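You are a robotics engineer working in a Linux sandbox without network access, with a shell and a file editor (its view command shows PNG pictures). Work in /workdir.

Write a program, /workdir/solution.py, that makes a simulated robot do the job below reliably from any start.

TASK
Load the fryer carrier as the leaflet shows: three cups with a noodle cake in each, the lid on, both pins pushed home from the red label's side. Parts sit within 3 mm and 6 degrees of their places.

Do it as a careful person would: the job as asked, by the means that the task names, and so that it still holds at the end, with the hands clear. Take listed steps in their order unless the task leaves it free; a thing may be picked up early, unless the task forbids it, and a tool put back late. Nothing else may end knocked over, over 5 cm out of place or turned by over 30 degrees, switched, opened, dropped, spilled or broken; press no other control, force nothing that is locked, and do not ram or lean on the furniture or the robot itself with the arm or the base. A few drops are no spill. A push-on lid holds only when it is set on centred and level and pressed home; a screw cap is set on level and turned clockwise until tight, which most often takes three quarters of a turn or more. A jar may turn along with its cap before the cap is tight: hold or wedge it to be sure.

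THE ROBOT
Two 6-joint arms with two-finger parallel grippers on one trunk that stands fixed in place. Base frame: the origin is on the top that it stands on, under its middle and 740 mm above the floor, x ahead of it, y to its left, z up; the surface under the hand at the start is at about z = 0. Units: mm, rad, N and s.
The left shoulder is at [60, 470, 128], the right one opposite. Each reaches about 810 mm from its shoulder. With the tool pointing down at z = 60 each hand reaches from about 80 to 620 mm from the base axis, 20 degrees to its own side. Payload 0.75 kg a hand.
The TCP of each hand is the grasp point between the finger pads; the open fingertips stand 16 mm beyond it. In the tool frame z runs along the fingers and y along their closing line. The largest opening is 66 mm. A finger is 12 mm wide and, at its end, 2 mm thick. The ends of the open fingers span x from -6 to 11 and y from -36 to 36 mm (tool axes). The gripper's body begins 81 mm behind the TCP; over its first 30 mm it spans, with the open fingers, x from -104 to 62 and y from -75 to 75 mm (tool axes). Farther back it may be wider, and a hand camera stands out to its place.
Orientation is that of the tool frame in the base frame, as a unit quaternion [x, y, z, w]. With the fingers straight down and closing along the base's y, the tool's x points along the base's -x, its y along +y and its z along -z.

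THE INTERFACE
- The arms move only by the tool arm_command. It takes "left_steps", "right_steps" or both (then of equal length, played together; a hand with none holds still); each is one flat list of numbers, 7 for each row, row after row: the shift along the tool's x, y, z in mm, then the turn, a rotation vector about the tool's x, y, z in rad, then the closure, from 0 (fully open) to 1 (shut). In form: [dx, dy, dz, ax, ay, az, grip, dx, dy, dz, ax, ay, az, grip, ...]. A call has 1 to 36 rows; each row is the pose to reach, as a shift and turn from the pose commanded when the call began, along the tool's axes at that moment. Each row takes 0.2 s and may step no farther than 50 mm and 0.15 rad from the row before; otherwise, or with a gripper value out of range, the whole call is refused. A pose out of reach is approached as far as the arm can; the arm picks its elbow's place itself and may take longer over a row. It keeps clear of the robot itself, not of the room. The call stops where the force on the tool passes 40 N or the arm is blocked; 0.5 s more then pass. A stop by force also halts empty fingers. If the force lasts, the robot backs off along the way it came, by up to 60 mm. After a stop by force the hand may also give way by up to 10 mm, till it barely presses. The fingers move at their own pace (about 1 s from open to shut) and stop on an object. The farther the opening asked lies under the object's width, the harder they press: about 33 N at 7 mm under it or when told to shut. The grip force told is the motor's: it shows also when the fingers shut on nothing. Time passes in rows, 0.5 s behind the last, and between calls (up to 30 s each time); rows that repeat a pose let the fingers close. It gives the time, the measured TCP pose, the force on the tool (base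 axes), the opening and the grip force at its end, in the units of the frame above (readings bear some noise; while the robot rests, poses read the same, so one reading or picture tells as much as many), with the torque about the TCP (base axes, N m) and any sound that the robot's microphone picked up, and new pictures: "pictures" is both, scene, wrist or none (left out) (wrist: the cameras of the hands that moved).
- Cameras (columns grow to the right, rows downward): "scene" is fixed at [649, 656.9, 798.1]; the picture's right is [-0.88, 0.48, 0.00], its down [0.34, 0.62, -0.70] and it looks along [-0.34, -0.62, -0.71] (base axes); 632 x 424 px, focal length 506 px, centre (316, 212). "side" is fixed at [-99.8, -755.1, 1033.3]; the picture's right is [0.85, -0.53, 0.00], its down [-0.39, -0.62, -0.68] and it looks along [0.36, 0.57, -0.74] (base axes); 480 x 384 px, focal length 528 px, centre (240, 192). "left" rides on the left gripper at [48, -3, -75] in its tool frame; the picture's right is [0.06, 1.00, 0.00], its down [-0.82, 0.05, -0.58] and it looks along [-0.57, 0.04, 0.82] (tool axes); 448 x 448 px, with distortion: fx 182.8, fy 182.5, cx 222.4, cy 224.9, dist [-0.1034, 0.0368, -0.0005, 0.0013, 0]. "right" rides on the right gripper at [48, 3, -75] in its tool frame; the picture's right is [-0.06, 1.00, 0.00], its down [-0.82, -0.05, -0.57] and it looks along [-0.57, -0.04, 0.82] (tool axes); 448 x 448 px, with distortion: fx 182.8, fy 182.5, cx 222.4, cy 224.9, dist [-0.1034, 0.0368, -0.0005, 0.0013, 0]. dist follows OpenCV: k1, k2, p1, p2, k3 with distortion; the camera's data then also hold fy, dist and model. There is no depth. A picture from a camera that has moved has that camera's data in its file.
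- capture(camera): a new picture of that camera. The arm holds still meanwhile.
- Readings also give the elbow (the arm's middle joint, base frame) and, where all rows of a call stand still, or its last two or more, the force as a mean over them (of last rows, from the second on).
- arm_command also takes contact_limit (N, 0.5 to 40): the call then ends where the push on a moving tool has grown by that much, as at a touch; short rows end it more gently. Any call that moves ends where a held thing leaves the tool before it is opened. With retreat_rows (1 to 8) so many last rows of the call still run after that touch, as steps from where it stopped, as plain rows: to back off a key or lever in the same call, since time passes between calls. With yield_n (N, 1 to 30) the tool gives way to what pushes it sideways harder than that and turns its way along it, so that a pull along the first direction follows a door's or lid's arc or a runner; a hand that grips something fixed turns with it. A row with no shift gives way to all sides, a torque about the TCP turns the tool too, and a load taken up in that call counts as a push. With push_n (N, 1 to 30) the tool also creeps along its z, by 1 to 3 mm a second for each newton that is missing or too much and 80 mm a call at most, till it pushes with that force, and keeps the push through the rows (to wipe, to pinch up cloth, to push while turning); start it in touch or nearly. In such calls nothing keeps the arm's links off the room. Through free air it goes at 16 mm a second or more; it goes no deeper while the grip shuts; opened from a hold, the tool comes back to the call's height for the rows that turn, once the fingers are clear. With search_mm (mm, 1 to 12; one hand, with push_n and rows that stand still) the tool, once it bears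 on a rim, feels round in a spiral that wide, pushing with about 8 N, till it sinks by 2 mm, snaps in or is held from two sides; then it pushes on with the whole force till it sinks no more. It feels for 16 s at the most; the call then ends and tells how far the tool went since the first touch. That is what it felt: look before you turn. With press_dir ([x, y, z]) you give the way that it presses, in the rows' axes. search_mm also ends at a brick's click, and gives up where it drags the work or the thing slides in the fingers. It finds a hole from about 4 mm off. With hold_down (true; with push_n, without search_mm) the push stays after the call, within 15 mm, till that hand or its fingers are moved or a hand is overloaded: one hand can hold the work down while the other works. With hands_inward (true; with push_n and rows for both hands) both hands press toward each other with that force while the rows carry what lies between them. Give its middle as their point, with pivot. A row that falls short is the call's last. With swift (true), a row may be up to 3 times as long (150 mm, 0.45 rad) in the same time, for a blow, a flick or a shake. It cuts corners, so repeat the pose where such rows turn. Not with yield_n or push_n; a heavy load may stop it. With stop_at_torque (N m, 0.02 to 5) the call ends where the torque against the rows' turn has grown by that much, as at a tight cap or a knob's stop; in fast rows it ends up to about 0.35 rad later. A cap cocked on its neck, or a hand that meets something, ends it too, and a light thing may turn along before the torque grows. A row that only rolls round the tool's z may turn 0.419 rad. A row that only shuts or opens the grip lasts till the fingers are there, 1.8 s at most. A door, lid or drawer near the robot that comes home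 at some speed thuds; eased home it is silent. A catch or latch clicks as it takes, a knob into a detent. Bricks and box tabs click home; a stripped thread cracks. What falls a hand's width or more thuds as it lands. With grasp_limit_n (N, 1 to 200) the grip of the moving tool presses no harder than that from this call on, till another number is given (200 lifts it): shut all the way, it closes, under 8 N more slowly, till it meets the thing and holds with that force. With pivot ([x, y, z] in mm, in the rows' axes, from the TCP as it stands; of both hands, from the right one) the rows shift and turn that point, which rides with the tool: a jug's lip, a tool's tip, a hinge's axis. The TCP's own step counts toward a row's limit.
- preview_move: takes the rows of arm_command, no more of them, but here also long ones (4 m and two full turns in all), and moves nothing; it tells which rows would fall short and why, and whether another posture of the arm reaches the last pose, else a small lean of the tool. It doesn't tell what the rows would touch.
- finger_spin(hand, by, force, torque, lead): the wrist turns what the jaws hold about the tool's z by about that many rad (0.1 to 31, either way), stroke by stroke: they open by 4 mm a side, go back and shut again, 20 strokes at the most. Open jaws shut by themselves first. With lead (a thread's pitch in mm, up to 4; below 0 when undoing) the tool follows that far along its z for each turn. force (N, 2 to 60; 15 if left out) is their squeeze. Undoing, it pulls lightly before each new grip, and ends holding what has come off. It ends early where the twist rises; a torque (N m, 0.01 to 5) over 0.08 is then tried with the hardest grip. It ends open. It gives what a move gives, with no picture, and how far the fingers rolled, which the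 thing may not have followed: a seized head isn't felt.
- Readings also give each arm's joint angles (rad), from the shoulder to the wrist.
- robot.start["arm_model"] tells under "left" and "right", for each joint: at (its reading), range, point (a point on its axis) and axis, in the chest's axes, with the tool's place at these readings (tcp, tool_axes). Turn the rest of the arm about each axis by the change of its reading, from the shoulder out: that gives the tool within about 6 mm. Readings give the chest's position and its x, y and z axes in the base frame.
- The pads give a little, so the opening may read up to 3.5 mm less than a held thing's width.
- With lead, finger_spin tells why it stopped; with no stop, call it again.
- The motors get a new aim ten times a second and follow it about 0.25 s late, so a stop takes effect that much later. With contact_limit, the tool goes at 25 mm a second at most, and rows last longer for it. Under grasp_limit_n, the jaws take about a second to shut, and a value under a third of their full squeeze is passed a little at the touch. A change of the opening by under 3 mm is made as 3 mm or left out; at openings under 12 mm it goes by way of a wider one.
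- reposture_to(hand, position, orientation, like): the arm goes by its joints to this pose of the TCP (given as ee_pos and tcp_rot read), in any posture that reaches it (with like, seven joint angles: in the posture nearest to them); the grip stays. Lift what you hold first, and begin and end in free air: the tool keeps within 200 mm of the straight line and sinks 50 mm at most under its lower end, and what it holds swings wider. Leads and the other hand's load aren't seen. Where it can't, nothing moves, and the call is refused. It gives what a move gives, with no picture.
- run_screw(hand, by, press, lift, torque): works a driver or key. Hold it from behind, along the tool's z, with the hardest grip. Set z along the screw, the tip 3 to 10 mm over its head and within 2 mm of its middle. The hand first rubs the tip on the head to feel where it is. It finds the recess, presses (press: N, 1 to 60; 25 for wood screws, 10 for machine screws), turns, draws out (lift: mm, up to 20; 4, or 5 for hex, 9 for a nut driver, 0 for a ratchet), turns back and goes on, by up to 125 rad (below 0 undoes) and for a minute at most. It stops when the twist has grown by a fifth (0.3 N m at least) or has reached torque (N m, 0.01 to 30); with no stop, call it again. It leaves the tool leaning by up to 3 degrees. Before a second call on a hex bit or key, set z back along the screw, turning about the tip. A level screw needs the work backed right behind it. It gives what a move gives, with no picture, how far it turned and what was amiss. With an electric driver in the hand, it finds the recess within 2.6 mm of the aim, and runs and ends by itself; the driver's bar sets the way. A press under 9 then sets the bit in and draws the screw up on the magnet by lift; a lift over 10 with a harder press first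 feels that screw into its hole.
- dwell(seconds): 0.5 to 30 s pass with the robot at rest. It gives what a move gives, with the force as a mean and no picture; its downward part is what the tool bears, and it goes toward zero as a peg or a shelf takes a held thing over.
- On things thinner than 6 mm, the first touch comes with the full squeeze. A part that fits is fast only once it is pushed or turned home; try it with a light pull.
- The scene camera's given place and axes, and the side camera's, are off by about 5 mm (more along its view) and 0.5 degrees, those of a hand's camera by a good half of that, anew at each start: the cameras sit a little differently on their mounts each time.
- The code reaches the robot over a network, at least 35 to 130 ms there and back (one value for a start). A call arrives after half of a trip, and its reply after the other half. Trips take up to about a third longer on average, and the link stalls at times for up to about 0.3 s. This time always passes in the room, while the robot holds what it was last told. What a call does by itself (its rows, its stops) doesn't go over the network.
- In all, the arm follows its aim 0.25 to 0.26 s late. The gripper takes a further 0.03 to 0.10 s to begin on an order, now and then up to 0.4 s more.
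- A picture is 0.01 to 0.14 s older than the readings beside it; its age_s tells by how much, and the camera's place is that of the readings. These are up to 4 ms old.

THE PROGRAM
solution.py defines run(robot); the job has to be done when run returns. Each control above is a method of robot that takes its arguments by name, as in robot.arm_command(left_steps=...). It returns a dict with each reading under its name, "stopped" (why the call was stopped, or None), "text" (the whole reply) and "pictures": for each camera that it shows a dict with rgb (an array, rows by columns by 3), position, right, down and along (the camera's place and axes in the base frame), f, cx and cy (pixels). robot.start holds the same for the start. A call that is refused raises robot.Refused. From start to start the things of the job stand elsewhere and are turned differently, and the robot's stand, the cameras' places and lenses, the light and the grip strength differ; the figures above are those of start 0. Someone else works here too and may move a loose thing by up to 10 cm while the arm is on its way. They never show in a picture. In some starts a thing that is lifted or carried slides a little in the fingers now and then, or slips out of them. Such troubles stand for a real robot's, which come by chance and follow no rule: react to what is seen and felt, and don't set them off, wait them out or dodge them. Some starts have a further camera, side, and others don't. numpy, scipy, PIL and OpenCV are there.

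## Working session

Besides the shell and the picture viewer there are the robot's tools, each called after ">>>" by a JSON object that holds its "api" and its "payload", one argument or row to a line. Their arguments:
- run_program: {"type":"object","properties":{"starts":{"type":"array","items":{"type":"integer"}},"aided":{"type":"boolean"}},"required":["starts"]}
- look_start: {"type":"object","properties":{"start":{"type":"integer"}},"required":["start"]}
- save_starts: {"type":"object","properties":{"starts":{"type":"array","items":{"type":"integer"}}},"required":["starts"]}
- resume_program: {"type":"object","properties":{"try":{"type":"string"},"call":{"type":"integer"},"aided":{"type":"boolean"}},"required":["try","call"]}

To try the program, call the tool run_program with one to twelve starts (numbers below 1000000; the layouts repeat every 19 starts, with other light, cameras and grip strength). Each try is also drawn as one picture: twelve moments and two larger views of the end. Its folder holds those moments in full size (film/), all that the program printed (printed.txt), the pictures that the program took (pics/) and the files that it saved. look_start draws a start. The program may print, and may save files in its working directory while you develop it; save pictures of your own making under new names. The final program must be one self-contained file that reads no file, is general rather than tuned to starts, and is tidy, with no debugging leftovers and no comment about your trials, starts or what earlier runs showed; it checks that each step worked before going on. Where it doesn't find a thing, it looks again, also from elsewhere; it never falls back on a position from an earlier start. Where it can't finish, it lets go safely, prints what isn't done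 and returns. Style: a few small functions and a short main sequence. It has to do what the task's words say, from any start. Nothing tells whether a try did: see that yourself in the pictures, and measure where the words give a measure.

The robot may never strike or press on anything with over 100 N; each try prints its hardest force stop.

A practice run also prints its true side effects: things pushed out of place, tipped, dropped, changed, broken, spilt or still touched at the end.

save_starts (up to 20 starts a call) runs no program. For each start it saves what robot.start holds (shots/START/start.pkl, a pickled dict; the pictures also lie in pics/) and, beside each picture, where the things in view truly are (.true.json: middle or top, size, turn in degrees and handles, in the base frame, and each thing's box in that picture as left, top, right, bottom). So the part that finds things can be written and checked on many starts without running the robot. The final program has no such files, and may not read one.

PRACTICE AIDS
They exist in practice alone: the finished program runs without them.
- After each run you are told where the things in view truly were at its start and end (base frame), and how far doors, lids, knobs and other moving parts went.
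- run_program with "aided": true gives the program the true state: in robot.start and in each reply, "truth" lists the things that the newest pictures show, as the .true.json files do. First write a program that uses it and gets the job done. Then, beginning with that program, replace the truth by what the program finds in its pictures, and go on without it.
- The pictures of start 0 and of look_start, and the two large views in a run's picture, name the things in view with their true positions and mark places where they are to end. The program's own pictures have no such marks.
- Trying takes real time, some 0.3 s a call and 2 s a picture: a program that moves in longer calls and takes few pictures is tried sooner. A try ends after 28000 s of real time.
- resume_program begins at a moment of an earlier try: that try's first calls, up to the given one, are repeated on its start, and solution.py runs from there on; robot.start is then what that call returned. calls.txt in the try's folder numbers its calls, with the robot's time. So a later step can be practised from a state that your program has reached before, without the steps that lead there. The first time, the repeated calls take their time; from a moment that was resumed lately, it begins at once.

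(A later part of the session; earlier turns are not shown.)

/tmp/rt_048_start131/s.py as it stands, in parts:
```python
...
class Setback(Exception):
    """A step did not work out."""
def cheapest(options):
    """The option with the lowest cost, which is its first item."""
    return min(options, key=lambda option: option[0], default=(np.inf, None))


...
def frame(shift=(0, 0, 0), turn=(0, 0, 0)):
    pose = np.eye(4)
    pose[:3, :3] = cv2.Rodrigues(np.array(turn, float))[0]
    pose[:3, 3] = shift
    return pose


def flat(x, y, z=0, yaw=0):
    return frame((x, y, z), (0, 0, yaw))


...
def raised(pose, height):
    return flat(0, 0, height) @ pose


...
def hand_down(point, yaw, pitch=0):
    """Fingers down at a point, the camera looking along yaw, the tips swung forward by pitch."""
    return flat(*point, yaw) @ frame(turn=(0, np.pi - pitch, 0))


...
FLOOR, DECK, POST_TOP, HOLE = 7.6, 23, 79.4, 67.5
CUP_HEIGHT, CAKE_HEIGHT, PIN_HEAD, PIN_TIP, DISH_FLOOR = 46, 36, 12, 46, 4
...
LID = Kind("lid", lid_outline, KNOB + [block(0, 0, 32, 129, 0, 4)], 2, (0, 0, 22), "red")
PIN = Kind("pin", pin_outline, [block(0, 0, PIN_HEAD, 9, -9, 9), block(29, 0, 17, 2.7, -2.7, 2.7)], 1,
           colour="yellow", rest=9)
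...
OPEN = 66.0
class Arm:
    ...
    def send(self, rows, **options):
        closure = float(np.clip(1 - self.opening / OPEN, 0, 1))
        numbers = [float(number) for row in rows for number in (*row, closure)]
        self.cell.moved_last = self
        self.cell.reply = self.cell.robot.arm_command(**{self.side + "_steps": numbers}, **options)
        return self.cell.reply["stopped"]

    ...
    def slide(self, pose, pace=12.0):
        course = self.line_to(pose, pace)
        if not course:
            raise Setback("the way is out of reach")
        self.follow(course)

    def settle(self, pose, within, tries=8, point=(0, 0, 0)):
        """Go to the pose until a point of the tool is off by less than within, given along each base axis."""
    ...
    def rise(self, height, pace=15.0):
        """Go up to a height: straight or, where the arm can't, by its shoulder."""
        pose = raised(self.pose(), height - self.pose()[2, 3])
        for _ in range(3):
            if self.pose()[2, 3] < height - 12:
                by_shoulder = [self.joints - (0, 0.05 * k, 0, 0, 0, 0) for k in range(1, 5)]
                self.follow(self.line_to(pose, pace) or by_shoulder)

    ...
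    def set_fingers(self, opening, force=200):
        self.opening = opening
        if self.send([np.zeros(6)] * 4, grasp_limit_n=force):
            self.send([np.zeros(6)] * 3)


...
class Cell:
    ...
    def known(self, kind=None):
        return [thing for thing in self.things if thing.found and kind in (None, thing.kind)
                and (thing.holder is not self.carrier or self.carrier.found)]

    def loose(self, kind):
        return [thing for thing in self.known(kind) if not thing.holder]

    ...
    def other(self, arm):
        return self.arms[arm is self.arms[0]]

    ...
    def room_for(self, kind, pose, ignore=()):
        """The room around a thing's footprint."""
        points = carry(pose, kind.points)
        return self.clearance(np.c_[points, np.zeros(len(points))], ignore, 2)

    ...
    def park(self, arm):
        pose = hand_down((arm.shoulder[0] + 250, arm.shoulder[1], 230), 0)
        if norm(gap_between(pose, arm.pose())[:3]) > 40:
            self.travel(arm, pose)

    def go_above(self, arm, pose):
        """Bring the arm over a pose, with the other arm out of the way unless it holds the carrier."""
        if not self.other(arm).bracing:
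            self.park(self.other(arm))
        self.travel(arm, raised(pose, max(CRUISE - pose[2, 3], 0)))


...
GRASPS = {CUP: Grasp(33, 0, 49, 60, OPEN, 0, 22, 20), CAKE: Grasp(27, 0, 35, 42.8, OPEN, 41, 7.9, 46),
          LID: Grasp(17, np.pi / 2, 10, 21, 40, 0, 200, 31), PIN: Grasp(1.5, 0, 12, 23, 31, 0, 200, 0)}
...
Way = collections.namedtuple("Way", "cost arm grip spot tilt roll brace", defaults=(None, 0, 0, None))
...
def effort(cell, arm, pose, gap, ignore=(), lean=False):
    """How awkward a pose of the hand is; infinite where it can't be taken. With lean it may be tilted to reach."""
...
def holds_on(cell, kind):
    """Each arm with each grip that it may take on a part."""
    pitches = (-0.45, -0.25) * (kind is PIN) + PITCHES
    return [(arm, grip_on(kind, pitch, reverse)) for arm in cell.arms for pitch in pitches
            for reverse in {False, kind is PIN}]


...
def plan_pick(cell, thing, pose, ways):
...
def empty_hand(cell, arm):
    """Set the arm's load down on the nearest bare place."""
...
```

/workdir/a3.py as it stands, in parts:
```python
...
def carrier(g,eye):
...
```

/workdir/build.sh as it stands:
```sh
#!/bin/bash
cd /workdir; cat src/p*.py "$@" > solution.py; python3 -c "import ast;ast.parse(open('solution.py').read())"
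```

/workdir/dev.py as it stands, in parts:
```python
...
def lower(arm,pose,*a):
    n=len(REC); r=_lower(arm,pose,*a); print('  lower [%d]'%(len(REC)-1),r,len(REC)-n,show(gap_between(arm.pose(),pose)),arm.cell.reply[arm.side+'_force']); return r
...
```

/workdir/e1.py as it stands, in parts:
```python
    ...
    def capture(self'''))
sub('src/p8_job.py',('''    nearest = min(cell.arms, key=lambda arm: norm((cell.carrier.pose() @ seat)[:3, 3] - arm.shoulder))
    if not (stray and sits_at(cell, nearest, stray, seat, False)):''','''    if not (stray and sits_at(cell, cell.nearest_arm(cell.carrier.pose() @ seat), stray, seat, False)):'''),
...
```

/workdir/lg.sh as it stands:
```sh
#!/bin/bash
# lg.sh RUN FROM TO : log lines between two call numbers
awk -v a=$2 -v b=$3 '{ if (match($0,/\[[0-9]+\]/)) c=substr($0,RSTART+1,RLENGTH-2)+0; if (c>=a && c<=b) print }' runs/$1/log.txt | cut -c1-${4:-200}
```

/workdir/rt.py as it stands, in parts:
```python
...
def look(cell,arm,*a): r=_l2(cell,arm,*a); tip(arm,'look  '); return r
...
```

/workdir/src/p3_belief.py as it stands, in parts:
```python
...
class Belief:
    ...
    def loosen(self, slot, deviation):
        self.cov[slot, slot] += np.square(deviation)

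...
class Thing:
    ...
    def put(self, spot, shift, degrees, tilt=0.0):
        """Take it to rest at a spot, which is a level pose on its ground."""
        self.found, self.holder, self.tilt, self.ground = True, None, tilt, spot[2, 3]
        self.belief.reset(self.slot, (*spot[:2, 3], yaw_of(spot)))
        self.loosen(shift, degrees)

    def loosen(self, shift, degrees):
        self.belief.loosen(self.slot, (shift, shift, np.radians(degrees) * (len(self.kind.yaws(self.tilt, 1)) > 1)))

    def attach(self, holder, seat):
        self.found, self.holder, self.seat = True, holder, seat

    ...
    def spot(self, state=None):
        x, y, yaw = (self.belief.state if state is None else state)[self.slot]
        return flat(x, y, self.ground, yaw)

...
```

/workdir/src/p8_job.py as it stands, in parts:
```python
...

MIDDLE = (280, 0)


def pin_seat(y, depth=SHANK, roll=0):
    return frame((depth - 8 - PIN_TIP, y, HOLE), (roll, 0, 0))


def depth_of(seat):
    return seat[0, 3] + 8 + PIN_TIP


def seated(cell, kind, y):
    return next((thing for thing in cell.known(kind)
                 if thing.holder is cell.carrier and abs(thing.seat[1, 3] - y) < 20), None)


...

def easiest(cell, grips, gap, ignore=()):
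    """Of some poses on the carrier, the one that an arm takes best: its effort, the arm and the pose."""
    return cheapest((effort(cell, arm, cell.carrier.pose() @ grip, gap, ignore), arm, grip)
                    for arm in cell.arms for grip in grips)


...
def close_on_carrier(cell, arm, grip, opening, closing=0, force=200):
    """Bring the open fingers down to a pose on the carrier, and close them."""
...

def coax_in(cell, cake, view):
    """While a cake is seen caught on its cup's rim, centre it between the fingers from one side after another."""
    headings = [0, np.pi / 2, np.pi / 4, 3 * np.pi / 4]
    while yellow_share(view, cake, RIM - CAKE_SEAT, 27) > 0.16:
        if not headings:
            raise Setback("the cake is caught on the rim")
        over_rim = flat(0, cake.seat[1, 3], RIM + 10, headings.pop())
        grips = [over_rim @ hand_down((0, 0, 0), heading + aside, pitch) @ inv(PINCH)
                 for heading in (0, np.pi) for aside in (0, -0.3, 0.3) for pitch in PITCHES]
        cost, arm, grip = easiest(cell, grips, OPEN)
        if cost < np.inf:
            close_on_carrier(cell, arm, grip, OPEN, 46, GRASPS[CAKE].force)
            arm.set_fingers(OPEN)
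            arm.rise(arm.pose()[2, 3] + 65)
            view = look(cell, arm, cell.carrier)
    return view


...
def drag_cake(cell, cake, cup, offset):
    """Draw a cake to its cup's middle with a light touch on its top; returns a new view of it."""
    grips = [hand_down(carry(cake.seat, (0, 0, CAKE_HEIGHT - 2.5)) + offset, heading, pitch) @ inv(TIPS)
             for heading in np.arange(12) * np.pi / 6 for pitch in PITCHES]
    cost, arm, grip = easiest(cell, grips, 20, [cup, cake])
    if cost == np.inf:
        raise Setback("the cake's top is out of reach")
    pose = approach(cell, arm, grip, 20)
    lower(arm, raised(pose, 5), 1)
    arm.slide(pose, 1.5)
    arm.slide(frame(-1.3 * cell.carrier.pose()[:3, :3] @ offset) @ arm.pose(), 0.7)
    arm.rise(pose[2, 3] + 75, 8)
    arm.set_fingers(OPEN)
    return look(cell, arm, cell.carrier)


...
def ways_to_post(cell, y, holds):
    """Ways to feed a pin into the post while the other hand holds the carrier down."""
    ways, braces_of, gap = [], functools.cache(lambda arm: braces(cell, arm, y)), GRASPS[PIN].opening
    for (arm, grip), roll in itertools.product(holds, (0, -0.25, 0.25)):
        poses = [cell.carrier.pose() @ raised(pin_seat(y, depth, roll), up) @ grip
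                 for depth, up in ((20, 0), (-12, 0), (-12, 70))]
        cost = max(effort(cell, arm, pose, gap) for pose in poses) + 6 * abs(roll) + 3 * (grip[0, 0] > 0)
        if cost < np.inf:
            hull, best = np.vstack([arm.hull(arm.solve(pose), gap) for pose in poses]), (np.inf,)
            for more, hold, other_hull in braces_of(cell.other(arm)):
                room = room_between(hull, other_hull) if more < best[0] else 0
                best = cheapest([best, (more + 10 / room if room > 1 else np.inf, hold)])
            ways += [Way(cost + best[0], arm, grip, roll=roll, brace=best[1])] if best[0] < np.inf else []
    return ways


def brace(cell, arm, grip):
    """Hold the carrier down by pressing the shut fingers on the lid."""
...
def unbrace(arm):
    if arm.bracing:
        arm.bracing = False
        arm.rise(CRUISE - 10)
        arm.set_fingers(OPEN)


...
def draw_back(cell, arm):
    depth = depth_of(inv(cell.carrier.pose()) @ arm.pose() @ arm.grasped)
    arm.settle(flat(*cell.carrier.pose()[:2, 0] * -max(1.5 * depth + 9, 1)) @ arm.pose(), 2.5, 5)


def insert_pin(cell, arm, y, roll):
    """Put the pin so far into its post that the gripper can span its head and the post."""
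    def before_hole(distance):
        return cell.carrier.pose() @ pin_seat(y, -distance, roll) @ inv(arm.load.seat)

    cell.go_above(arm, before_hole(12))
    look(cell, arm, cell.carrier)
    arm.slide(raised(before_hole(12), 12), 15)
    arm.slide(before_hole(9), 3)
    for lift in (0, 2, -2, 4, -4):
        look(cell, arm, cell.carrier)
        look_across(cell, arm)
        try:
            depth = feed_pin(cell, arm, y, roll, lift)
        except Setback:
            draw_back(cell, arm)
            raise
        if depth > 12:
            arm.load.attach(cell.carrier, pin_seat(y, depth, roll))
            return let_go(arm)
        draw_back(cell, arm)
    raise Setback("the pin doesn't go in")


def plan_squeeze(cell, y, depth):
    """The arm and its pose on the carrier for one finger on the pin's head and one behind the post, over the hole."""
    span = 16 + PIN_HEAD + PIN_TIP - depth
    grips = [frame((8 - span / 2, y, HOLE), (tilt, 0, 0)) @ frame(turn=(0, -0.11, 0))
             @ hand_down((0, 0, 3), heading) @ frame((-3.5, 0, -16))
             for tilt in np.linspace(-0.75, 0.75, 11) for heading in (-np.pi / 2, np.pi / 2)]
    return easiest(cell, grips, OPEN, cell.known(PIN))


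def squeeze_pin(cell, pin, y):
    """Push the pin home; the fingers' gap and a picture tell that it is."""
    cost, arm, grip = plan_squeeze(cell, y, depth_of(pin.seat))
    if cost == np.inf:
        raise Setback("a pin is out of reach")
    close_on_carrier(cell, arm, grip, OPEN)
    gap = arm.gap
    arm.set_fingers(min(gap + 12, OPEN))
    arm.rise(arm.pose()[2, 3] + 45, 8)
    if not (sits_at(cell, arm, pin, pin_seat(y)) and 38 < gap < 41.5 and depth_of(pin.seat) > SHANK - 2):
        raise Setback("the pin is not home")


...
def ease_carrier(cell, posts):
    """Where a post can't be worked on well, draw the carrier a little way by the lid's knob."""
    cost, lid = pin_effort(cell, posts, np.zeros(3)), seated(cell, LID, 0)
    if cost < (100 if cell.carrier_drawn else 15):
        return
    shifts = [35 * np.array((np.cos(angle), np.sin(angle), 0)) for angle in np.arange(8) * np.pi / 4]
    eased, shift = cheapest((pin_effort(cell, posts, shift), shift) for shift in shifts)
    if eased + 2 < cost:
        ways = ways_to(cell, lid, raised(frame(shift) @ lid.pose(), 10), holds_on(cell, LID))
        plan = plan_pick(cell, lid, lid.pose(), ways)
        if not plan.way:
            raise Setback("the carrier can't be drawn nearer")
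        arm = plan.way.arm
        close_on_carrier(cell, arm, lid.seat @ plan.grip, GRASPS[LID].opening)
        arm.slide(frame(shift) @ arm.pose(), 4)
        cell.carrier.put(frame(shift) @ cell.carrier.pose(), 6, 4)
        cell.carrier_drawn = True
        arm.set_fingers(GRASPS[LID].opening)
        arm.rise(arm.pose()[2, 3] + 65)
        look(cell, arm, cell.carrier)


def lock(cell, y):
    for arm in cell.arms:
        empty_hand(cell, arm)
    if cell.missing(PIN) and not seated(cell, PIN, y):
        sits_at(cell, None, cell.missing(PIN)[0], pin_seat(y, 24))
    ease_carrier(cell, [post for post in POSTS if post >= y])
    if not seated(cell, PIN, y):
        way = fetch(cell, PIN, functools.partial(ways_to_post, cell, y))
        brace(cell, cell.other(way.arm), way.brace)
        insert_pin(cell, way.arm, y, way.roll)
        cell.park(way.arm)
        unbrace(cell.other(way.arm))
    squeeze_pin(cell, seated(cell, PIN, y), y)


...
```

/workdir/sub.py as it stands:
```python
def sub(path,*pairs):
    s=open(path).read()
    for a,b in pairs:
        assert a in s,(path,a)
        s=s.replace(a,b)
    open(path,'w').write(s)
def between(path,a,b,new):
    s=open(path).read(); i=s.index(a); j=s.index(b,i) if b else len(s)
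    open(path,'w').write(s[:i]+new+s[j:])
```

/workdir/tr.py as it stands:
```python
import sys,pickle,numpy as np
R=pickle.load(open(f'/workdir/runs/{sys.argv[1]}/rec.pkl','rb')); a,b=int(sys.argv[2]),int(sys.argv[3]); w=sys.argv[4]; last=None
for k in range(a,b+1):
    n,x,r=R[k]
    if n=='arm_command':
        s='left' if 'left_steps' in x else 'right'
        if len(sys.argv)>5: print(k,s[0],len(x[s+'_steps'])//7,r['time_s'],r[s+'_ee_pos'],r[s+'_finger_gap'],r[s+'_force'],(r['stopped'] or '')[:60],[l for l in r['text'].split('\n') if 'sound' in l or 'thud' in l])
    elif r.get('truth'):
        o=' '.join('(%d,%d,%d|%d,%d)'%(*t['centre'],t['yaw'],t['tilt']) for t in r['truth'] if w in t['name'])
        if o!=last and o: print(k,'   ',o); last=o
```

```bash
cd /workdir && cp -r src src_bak4 && cat sub.py && grep -n "def cheapest" -A4 src/*.py && sed -n '/^class Thing/,$p' src/p3_belief.py && cat > e2.py <<'E'
from sub import *
J='src/p8_job.py'
between(J,'def easiest(','def coax_in(','''def easiest(cell, pose, grips, gap, ignore=()):
    """Of some grips on a thing at this pose, the one that an arm takes best: its effort, the arm and the grip."""
    return cheapest((effort(cell, arm, pose @ grip, gap, ignore), arm, grip) for arm in cell.arms for grip in grips)


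def approach(cell, arm, thing, grip, opening):
    """Bring the fingers close over a grip on a thing; returns where that grip is then seen to be."""
    cell.go_above(arm, thing.pose() @ grip)
    arm.set_fingers(opening)
    look(cell, arm, thing)
    arm.slide(raised(thing.pose() @ grip, 30), 15)
    look(cell, arm, thing)
    arm.settle(raised(thing.pose() @ grip, 20), (1, 1, 2))
    return thing.pose() @ grip


def close_on(cell, arm, thing, grip, opening, closing=0, force=200):
    """Bring the open fingers down to a grip on a thing, and close them."""
    pose = approach(cell, arm, thing, grip, opening)
    lower(arm, raised(pose, 1), 1.5)
    arm.settle(pose, (1.5, 1.5, 0.9), 5)
    arm.set_fingers(closing, force)
    arm.send([np.zeros(6)] * 3)
    thing.loosen(4, 2)


def draw(cell, arm, thing, grip, shift):
    """Slide a thing along the table."""
    close_on(cell, arm, thing, grip, 40)
    arm.slide(frame(shift) @ arm.pose(), 4)
    thing.put(frame(shift) @ thing.spot(), 6, 4)
    arm.set_fingers(40)
    arm.rise(arm.pose()[2, 3] + 65)
    look(cell, arm, thing)


''')
sub(J,
("easiest(cell, grips, OPEN)\n","easiest(cell, cell.carrier.pose(), grips, OPEN)\n"),
("close_on_carrier(cell, arm, grip, OPEN, 46","close_on(cell, arm, cell.carrier, grip, OPEN, 46"),
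("easiest(cell, grips, 20,","easiest(cell, cell.carrier.pose(), grips, 20,"),
("approach(cell, arm, grip, 20)","approach(cell, arm, cell.carrier, grip, 20)"),
("close_on_carrier(cell, arm, grip, OPEN)\n","close_on(cell, arm, cell.carrier, grip, OPEN)\n"),
("MIDDLE = (280, 0)\n","MIDDLE = (280, 0)\nSHIFTS = [35 * np.array((np.cos(angle), np.sin(angle), 0)) for angle in np.arange(8) * np.pi / 4]\n"),
("effort(cell, arm, pose, gap) for pose in poses) + 6 * abs(roll) + 3 * (grip[0, 0] > 0)\n","effort(cell, arm, pose, gap, cell.known(PIN)) for pose in poses)\n        cost += 6 * abs(roll) + 3 * (grip[0, 0] > 0)\n"),
("if depth > 12:","if depth > 15:"),
('''    shifts = [35 * np.array((np.cos(angle), np.sin(angle), 0)) for angle in np.arange(8) * np.pi / 4]
''',''),
("shift) for shift in shifts)","shift) for shift in SHIFTS)"),
('''        arm = plan.way.arm
        close_on_carrier(cell, arm, lid.seat @ plan.grip, GRASPS[LID].opening)
        arm.slide(frame(shift) @ arm.pose(), 4)
        cell.carrier.put(frame(shift) @ cell.carrier.pose(), 6, 4)
        cell.carrier_drawn = True
        arm.set_fingers(GRASPS[LID].opening)
        arm.rise(arm.pose()[2, 3] + 65)
        look(cell, arm, cell.carrier)
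''','''        draw(cell, plan.way.arm, cell.carrier, lid.seat @ plan.grip, shift)
        cell.carrier_drawn = True


def ease_pin(cell, pin):
    """Where the fingers have no room beside a loose pin, draw it into the open by the ends of its head."""
    pose, ways = pin.pose(), [Way(0, *hold) for hold in holds_on(cell, PIN)]
    cost, room, options = plan_pick(cell, pin, pose, ways).cost, min(cell.room_for(PIN, pose, [pin]), 5), []
    for shift in SHIFTS * bool(cost > 20):
        if all(cell.room_for(PIN, frame(share * shift) @ pose, [pin]) > room for share in (0.3, 0.6, 1)):
            drawing, arm, grip = easiest(cell, pose, end_grips(), 40, [pin])
            drawing = max(drawing, effort(cell, arm, frame(shift) @ pose @ grip, 40, [pin]))
            options.append((drawing + plan_pick(cell, pin, frame(shift) @ pose, ways).cost, arm, pin, grip, shift))
    if cheapest(options)[0] < cost:
        draw(cell, *cheapest(options)[1:])
'''),
('''    ease_carrier(cell, [post''','''    if seated(cell, PIN, y) and depth_of(seated(cell, PIN, y).seat) < 14:
        pull_pin(cell, seated(cell, PIN, y), y)
    for pin in cell.loose(PIN):
        ease_pin(cell, pin)
    ease_carrier(cell, [post'''))
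between(J,'def plan_squeeze(','def squeeze_pin(','''def pull_pin(cell, pin, y):
    """Take out a pin that is not far enough in to be squeezed home, and lay it down."""
    ways = ways_to_post(cell, y, holds_on(cell, PIN))
    if not ways:
        raise Setback("a pin is out of reach")
    way = cheapest(ways)
    brace(cell, cell.other(way.arm), way.brace)
    close_on(cell, way.arm, cell.carrier, pin_seat(y, depth_of(pin.seat), way.roll) @ way.grip, GRASPS[PIN].opening)
    way.arm.load, way.arm.grasped = pin, inv(way.grip)
    pin.attach(way.arm, way.arm.grasped)
    draw_back(cell, way.arm)
    cell.park(way.arm)
    unbrace(cell.other(way.arm))
    empty_hand(cell, way.arm)


def end_grips(skew=0):
    """Grips that close along a pin, with the fingertips just over its shank."""
    return [frame(turn=(roll, 0, 0)) @ frame(turn=(0, skew, 0)) @ hand_down((0, 0, 3), heading) @ frame((-3.5, 0, -16))
            for roll in np.linspace(-0.75, 0.75, 11) for heading in (-np.pi / 2, np.pi / 2)]


def plan_squeeze(cell, y, depth):
    """The arm and its grip on the carrier with one finger on the pin's head and one behind the post."""
    middle = flat(8 - (16 + PIN_HEAD + PIN_TIP - depth) / 2, y, HOLE)
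    return easiest(cell, cell.carrier.pose(), [middle @ grip for grip in end_grips(-0.11)], OPEN, cell.known(PIN))


''')
E
python3 e2.py; grep -n "close_on_carrier" src/*.py dev.py mock.py; awk 'length>120' src/*.py; ./build.sh dev.py; echo "048_start149 410" > resume.txt; ls runs | tail -3; head -5 runs/048_start149/calls.txt; grep -n "^ *41[01]\b" runs/048_start149/calls.txt
```

```text
def sub(path,*pairs):
    s=open(path).read()
    for a,b in pairs:
        assert a in s,(path,a)
        s=s.replace(a,b)
    open(path,'w').write(s)
def between(path,a,b,new):
    s=open(path).read(); i=s.index(a); j=s.index(b,i) if b else len(s)
    open(path,'w').write(s[:i]+new+s[j:])
src/p0_geometry.py:27:def cheapest(options):
src/p0_geometry.py-28-    """The option with the lowest cost, which is its first item."""
src/p0_geometry.py-29-    return min(options, key=lambda option: option[0], default=(np.inf, None))
src/p0_geometry.py-30-
src/p0_geometry.py-31-
class Thing:
    """A thing that rests on its own, rides in a hand, or sits in the carrier."""

    def __init__(self, belief, kind):
        self.belief, self.kind = belief, kind
        self.slot = belief.add(np.zeros(3), np.zeros(3))
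        self.found, self.holder, self.seat = False, None, None
        self.tilt, self.ground, self.dropped = 0.0, 0.0, False

    def put(self, spot, shift, degrees, tilt=0.0):
        """Take it to rest at a spot, which is a level pose on its ground."""
        self.found, self.holder, self.tilt, self.ground = True, None, tilt, spot[2, 3]
        self.belief.reset(self.slot, (*spot[:2, 3], yaw_of(spot)))
        self.loosen(shift, degrees)

    def loosen(self, shift, degrees):
        self.belief.loosen(self.slot, (shift, shift, np.radians(degrees) * (len(self.kind.yaws(self.tilt, 1)) > 1)))

    def attach(self, holder, seat):
        self.found, self.holder, self.seat = True, holder, seat

    def lose(self, dropped=False):
        """Forget where it is. A round thing that was dropped may be tipped over."""
        self.found, self.holder = False, None
        self.dropped |= dropped and self.kind.turns == ROUND

    def spot(self, state=None):
        x, y, yaw = (self.belief.state if state is None else state)[self.slot]
        return flat(x, y, self.ground, yaw)

    def pose(self, state=None):
        return self.holder.pose() @ self.seat if self.holder else self.spot(state) @ self.kind.resting(self.tilt)


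048_start135
048_start139
048_start149
1 4.7 s arm_command
2 8.6 s arm_command
3 8.7 s capture
4 12.1 s arm_command
5 12.1 s capture
410:410 784.4 s capture
411:411 807.8 s arm_command
```

>>> {"api": "resume_program", "payload": {
  "try": "048_start149",
  "call": 410,
  "aided": true
}}

```text
start 149: the program ran to its end; ended at 1203 s after 211 calls; force stops 0; side effects: none; picture: runs/049_start149/film.png
truly, at the start (base frame, mm): fryer carrier middle [212.0, 117.0, 43.0], turned -101.0 degrees; perforated steel cup middle [-81.0, 129.0, 23.0], turned -133.0 degrees; small noodle cake middle [129.0, -180.0, 22.0], turned -70.0 degrees; perforated steel cup middle [-63.0, 343.0, 23.0], turned 130.0 degrees; small noodle cake middle [216.0, -228.0, 22.0], turned -30.0 degrees; perforated steel cup middle [178.0, 336.0, 23.0], turned -87.0 degrees; small noodle cake middle [251.0, -135.0, 22.0], turned 10.0 degrees; carrier lid middle [341.0, 452.0, 16.0], turned -118.0 degrees; brass locking pin middle [84.0, 308.0, 9.0], turned -50.0 degrees; brass locking pin middle [29.0, 184.0, 9.0], turned 163.0 degrees; leaflet middle [475.0, -94.0, 133.0], turned -88.0 degrees; white cake dish middle [203.0, -192.0, 8.0], turned -70.0 degrees
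truly, at the end (base frame, mm): fryer carrier middle [229.0, 97.0, 43.0], turned -100.0 degrees; perforated steel cup middle [144.0, 42.0, 31.0], turned -52.0 degrees; small noodle cake middle [156.0, 109.0, 30.0], turned -23.0 degrees; perforated steel cup middle [167.0, 177.0, 31.0], turned -179.0 degrees; small noodle cake middle [167.0, 176.0, 30.0], turned -42.0 degrees; perforated steel cup middle [155.0, 109.0, 31.0], turned -67.0 degrees; small noodle cake middle [144.0, 42.0, 30.0], turned 18.0 degrees; carrier lid middle [155.0, 109.0, 70.0], turned 80.0 degrees; brass locking pin middle [134.0, -1.0, 67.0], turned -100.0 degrees; brass locking pin middle [172.0, 220.0, 67.0], turned 79.0 degrees; white cake dish middle [203.0, -193.0, 8.0], turned -70.0 degrees; leaflet middle [475.0, -94.0, 133.0], turned -88.0 degrees
[363] Setback: the right arm stopped in row 7 (right hand): the held thing left the tool; the commanded pose is now the measured one
[394] Setback: the right arm stopped in row 7 (right hand): the held thing left the tool; the commanded pose is now the measured one
```

```bash
cd /workdir; ./lg.sh 049_start149 410 470 170 | grep -v "meas" | head -50; python3 tr.py 049_start149 410 460 pin
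```

```text
  fit 204 [413] obse pin 0.78 len 164 moved [ 0.4 -0.4  0.1] [-0. -0.  0.] at [184.8 -86.3   9.1]
  fit 205 [415] obse pin 0.75 len 254 moved [-0.7  0.6  1.2] [ 0.  -0.  -0.7] at [183.8 -85.4  10.2]
  settle True 2 [ 0.7  0.1 -0.4] [-0.1  0.   0. ]
  lower [419] True 2 [-0.8  0.7 -0.3] [ 0.1 -0.   0.2] [-0.4, 2.8, 5.6]
  settle True 3 [ 0.4 -1.1  0.1] [-0.4  0.1 -0.1]
  fingers [423] right 0 23.0 31.3
  fit 206 [428] obse pin 0.74 len 196 moved [-3.3 -1.   0.3] [-0. -0.  0.] at [205.6 -62.    9.3]
  pin_effort [0. 0. 0.] 13.6
PICK [428] pin left cost 20.0 [ 72.2 296.3  20.8] pitch 0.25 [ 1.7 -0.2  2.6 -0.2  1.   2.6]
  fit 207 [434] obse pin 0.72 len 187 moved [0.1 0.3 0. ] [ 0.  -0.  -1.3] at [ 72.3 296.6   9. ]
  fit 208 [436] obse pin 0.75 len 260 moved [ 0.9 -0.2  0.4] [-0.  -0.  -0.7] at [ 73.1 296.2   9.4]
  settle True 1 [-0.7  0.1 -2. ] [0.2 0.  0.2]
  lower [439] True 2 [ 1.4 -0.8 -0.4] [ 0.1 -0.3  0.2] [-0.9, -0.7, 5.7]
  settle True 0 [ 1.4 -0.8 -0.4] [ 0.1 -0.3  0.2]
  fingers [440] left 0 17.5 30.9
  load [441] pin ref [ 0.2  0.  -0.1] [-0.2  0.1 -0. ]
  load [446] pin  [-0.  -0.   0.2] [-0.1 -0.2 -0. ]
  lower [448] True 2 [ 1.  -1.   0.8] [-0.2 -0.   0. ] [-4.4, 10.8, 2.1]
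PICK [450] pin right cost 16.2 [252.7  -2.7  20.1] pitch 0.62 [ 0.9  0.6  1.5  0.8  1.  -1.8]
  fit 213 [455] obse pin 0.73 len 243 moved [ 0.3 -2.1 -0.5] [-0.1  0.  -0.9] at [250.3  -2.1   8.5]
  fit 214 [457] obse pin 0.71 len 318 moved [-0.3  1.  -1. ] [-0.1  0.  -0. ] at [250.   -0.7   8. ]
  settle True 1 [-0.5 -0.6  1. ] [ 0.   0.2 -0. ]
  lower [460] True 2 [-0.8  0.7 -0.7] [ 0.   0.2 -0.1] [2.1, 2.9, 4.5]
  settle True 0 [-0.8  0.7 -0.7] [ 0.   0.2 -0.1]
  fingers [461] right 0 17.5 30.9
  load [462] pin ref [-0.4  0.  -0.4] [0.  0.5 0.3]
  fit 217 [467] obse carrier 0.68 len 732 moved [-0.9 -1.1 -0.9] [-0.1  0.2 -0.2] at [157.1 105.4  -0.9]
  fingers [468] left 0 0.0 0.0
  settle True 1 [0.2 0.6 0.5] [ 0.  -0.3 -0.1]
410     (84,308,9|-50,0) (170,-92,9|-60,135)
428     (84,308,9|-50,0) (190,-69,9|-59,135)
441     (84,307,9|-49,0) (190,-69,9|-59,135)
446     (262,-11,38|-135,0) (190,-69,9|-59,135)
455     (262,-11,9|-135,0) (190,-69,9|-59,135)
```

```bash
cd /workdir && ./build.sh dev.py && sed -i 's/if depth > 15:/if depth > (12 if len(REC)<424 else 15):/' solution.py && echo "048_start132 423" > resume.txt
```

```text
(no output)
```

>>> {"api": "resume_program", "payload": {
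  "try": "048_start132",
  "call": 423,
  "aided": true
}}

```text
start 132: the program ran to its end; ended at 1029 s after 189 calls; force stops 0; side effects: none; picture: runs/050_start132/film.png
truly, at the start (base frame, mm): fryer carrier middle [435.0, 32.0, 43.0], turned -89.0 degrees; perforated steel cup middle [438.0, 353.0, 23.0], turned -130.0 degrees; small noodle cake middle [141.0, -204.0, 22.0], turned -84.0 degrees; perforated steel cup middle [306.0, 371.0, 23.0], turned 105.0 degrees; small noodle cake middle [213.0, -272.0, 22.0], turned -44.0 degrees; perforated steel cup middle [157.0, 345.0, 23.0], turned 29.0 degrees; small noodle cake middle [270.0, -191.0, 22.0], turned -4.0 degrees; carrier lid middle [385.0, 255.0, 16.0], turned 176.0 degrees; brass locking pin middle [227.0, 142.0, 9.0], turned 149.0 degrees; brass locking pin middle [501.0, -226.0, 9.0], turned -120.0 degrees; white cake dish middle [209.0, -234.0, 8.0], turned -84.0 degrees; leaflet middle [675.0, -246.0, 133.0], turned -90.0 degrees
truly, at the end (base frame, mm): fryer carrier middle [444.0, 36.0, 43.0], turned -85.0 degrees; perforated steel cup middle [376.0, -38.0, 31.0], turned 146.0 degrees; small noodle cake middle [371.0, 29.0, 30.0], turned -137.0 degrees; perforated steel cup middle [369.0, 30.0, 31.0], turned 85.0 degrees; small noodle cake middle [364.0, 97.0, 30.0], turned 68.0 degrees; perforated steel cup middle [364.0, 97.0, 31.0], turned -133.0 degrees; small noodle cake middle [374.0, -38.0, 30.0], turned 44.0 degrees; carrier lid middle [371.0, 30.0, 70.0], turned 95.0 degrees; brass locking pin middle [357.0, 141.0, 67.0], turned -85.0 degrees; brass locking pin middle [377.0, -82.0, 67.0], turned -85.0 degrees; white cake dish middle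 [209.0, -234.0, 8.0], turned -84.0 degrees
[423] Setback: the pin is not home
```

```bash
cd /workdir && rm resume.txt; ./lg.sh 050_start132 423 620 150 | grep -v "  fit\|settle\|load" | head -60; python3 tr.py 050_start132 423 470 pin v | tail -32; ./build.sh dev.py
```

```text
  fingers [430] left 0 0.0 26.2
  lower [434] True 2 [ 0.5 -0.  -0.3] [0.  0.2 0.1] [2.2, -1.2, 5.6]
  lower [444] True 2 [ 0.8 -1.4 -2.2] [-0.4 -0.1 -0. ] [1.5, 1.2, 3.3]
  fingers [450] right 0 17.3 33.6
  lower [466] False 5 [ 1.3 -0.   2.3] [ 0.2 -0.3 -0.2] [-3.0, -1.2, 17.4]
  pin_effort [0. 0. 0.] 11.0
PICK [468] pin right cost 9.0 [ 402.  -300.    20.6] pitch 0.05 [ 0.5  0.2  2.  -0.   0.9  0.5]
  lower [477] True 2 [0.1 0.6 0.3] [ 0.  -0.2  0.1] [1.7, 1.4, 4.9]
  fingers [478] right 0 17.3 32.8
  fingers [485] left 0 0.0 0.1
  lower [489] True 2 [-0.3 -0.7  0.6] [-0.3 -0.1  0.2] [0.3, 0.9, 5.0]
  across [496] z,slope 67.2 -0.3 -> 66.8 -1.7 [(67.0, 1)]
  feed [519] 0 22.6
  lower [534] True 2 [-1.1 -0.1 -2.6] [-0.   0.2  0.2] [-4.8, -6.2, 0.2]
  fingers [538] right 0 39.8 32.3
  yellow 2 1.00
Done: pin 1
   call 542 cpu 92 rier(446,35,43|-86,0) cup(377,-38,31|146,0) cake(373,29,30|-138,0) cup(371,30,31|84,0) cake(367,97,30|67,0) cup(367,98,31|-134,0) c
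  pin_effort [0. 0. 0.] 10.4
PICK [542] pin left cost 8.9 [245.9 156.6  20.6] pitch 0.05 [ 1.   0.2  2.   0.1  0.9 -1.2]
  lower [552] True 2 [-0.5  0.3 -0.3] [ 0.1  0.1 -0.1] [1.6, -2.9, 5.2]
  fingers [553] left 0 17.3 33.3
  fingers [560] right 0 0.0 4.3
  lower [564] True 2 [ 1.2 -0.9  1.5] [ 0.1 -0.1 -0.5] [1.8, 1.5, 4.1]
  across [571] z,slope 67.5 -0.3 -> 68.1 -0.9 [(68.0, 1)]
  feed [590] 0 23.3
  lower [605] True 2 [-0.1  0.9 -0.7] [0.3 0.  0.1] [0.7, -0.6, 3.7]
  fingers [606] left 0 39.8 32.7
  yellow 2 1.00
Done: pin 2
   call 610 cpu 101 rier(444,36,43|-85,0) cup(376,-38,31|146,0) cake(371,29,30|-137,0) cup(369,30,31|85,0) cake(364,97,30|68,0) cup(364,97,31|-133,0) 
rss 384
439 r 5 733.1 [345.9, -97.6, 108.8] 30.9 [0.8, 0.9, 4.4]  []
440     (227,142,9|149,0) (359,-84,65|-84,5)
441 r 2 734.3 [346.6, -95.4, 97.8] 30.9 [0.9, 0.9, 4.7]  []
442 r 2 735.2 [347.2, -94.4, 97.3] 30.9 [-8.2, -10.9, -2.0]  []
443 r 3 736.4 [346.2, -96.1, 86.5] 30.9 [1.3, 2.4, 4.8]  []
444 r 3 737.5 [347.7, -96.0, 78.2] 30.9 [1.5, 1.2, 3.3]  []
445 r 2 738.4 [347.2, -95.2, 78.0] 30.9 [-1.2, -1.6, -5.5]  []
446 r 2 739.4 [348.0, -92.8, 80.8] 30.9 [-0.2, -0.9, -5.6]  []
447 r 2 740.3 [346.9, -95.8, 77.0] 30.9 [8.4, 12.6, -2.7]  []
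448 r 2 741.3 [348.0, -95.0, 80.0] 30.9 [0.9, 0.5, -6.5]  []
449 r 2 742.2 [346.4, -95.4, 78.2] 30.9 [10.6, 12.8, -0.4]  []
450 r 4 743.8 [345.7, -94.8, 78.4] 17.3 [6.1, 6.9, -0.4]  []
451 r 3 744.9 [345.7, -94.8, 78.4] 17.3 [6.8, 7.7, 0.2]  []
452 r 3 746.0 [325.2, -97.9, 77.7] 17.3 [9.2, 13.1, -0.7]  []
453 r 5 747.6 [323.9, -97.6, 155.2] 17.3 [0.8, 1.4, -6.8]  []
454 r 19 752.0 [295.3, -470.1, 227.3] 17.3 [9.9, 1.8, 2.8]  []
455 l 5 753.5 [382.4, 25.1, 108.8] 0.0 [-1.5, 0.7, -6.9]  []
456 l 5 755.1 [388.3, 20.3, 159.9] 0.0 [1.6, -0.7, -4.5]  []
457 l 4 757.2 [389.7, 20.1, 161.3] 66.0 [-2.3, 1.0, -6.5]  []
458 l 25 764.2 [300.6, 462.9, 225.0] 66.0 [9.6, -1.0, 4.5]  []
459 r 11 767.0 [389.0, -309.2, 166.2] 17.3 [-8.7, -5.2, -2.8]  []
460 r 9 769.3 [387.7, -309.2, 50.3] 17.3 [0.8, 1.2, 4.5]  []
461     (227,142,9|149,0) (404,-304,36|-91,4)
462 r 5 771.1 [389.2, -308.4, 29.5] 17.3 [0.6, 0.4, 5.0]  []
463 r 3 772.2 [389.2, -308.7, 25.6] 17.3 [-0.1, 1.0, 10.2]  []
464 r 2 773.1 [390.3, -308.6, 24.6] 17.3 [-10.1, -4.8, 12.7]  []
465 r 2 774.1 [390.4, -308.5, 24.6] 17.3 [-9.0, -2.1, 15.5]  []
466 r 2 775.0 [390.4, -308.6, 24.6] 17.3 [-3.0, -1.2, 17.4]  []
467 r 4 776.6 [387.8, -311.0, 16.5] 30.9 [-0.6, -1.6, 13.3]  []
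468 r 6 778.3 [388.9, -308.4, 78.6] 31.6 [-0.1, -0.1, -6.9]  []
469 r 5 789.6 [389.2, -307.9, 154.9] 31.6 [0.9, 0.2, -6.8]  []
470 r 3 790.8 [388.7, -308.3, 165.5] 31.6 [4.5, 1.8, -2.8]  []
```

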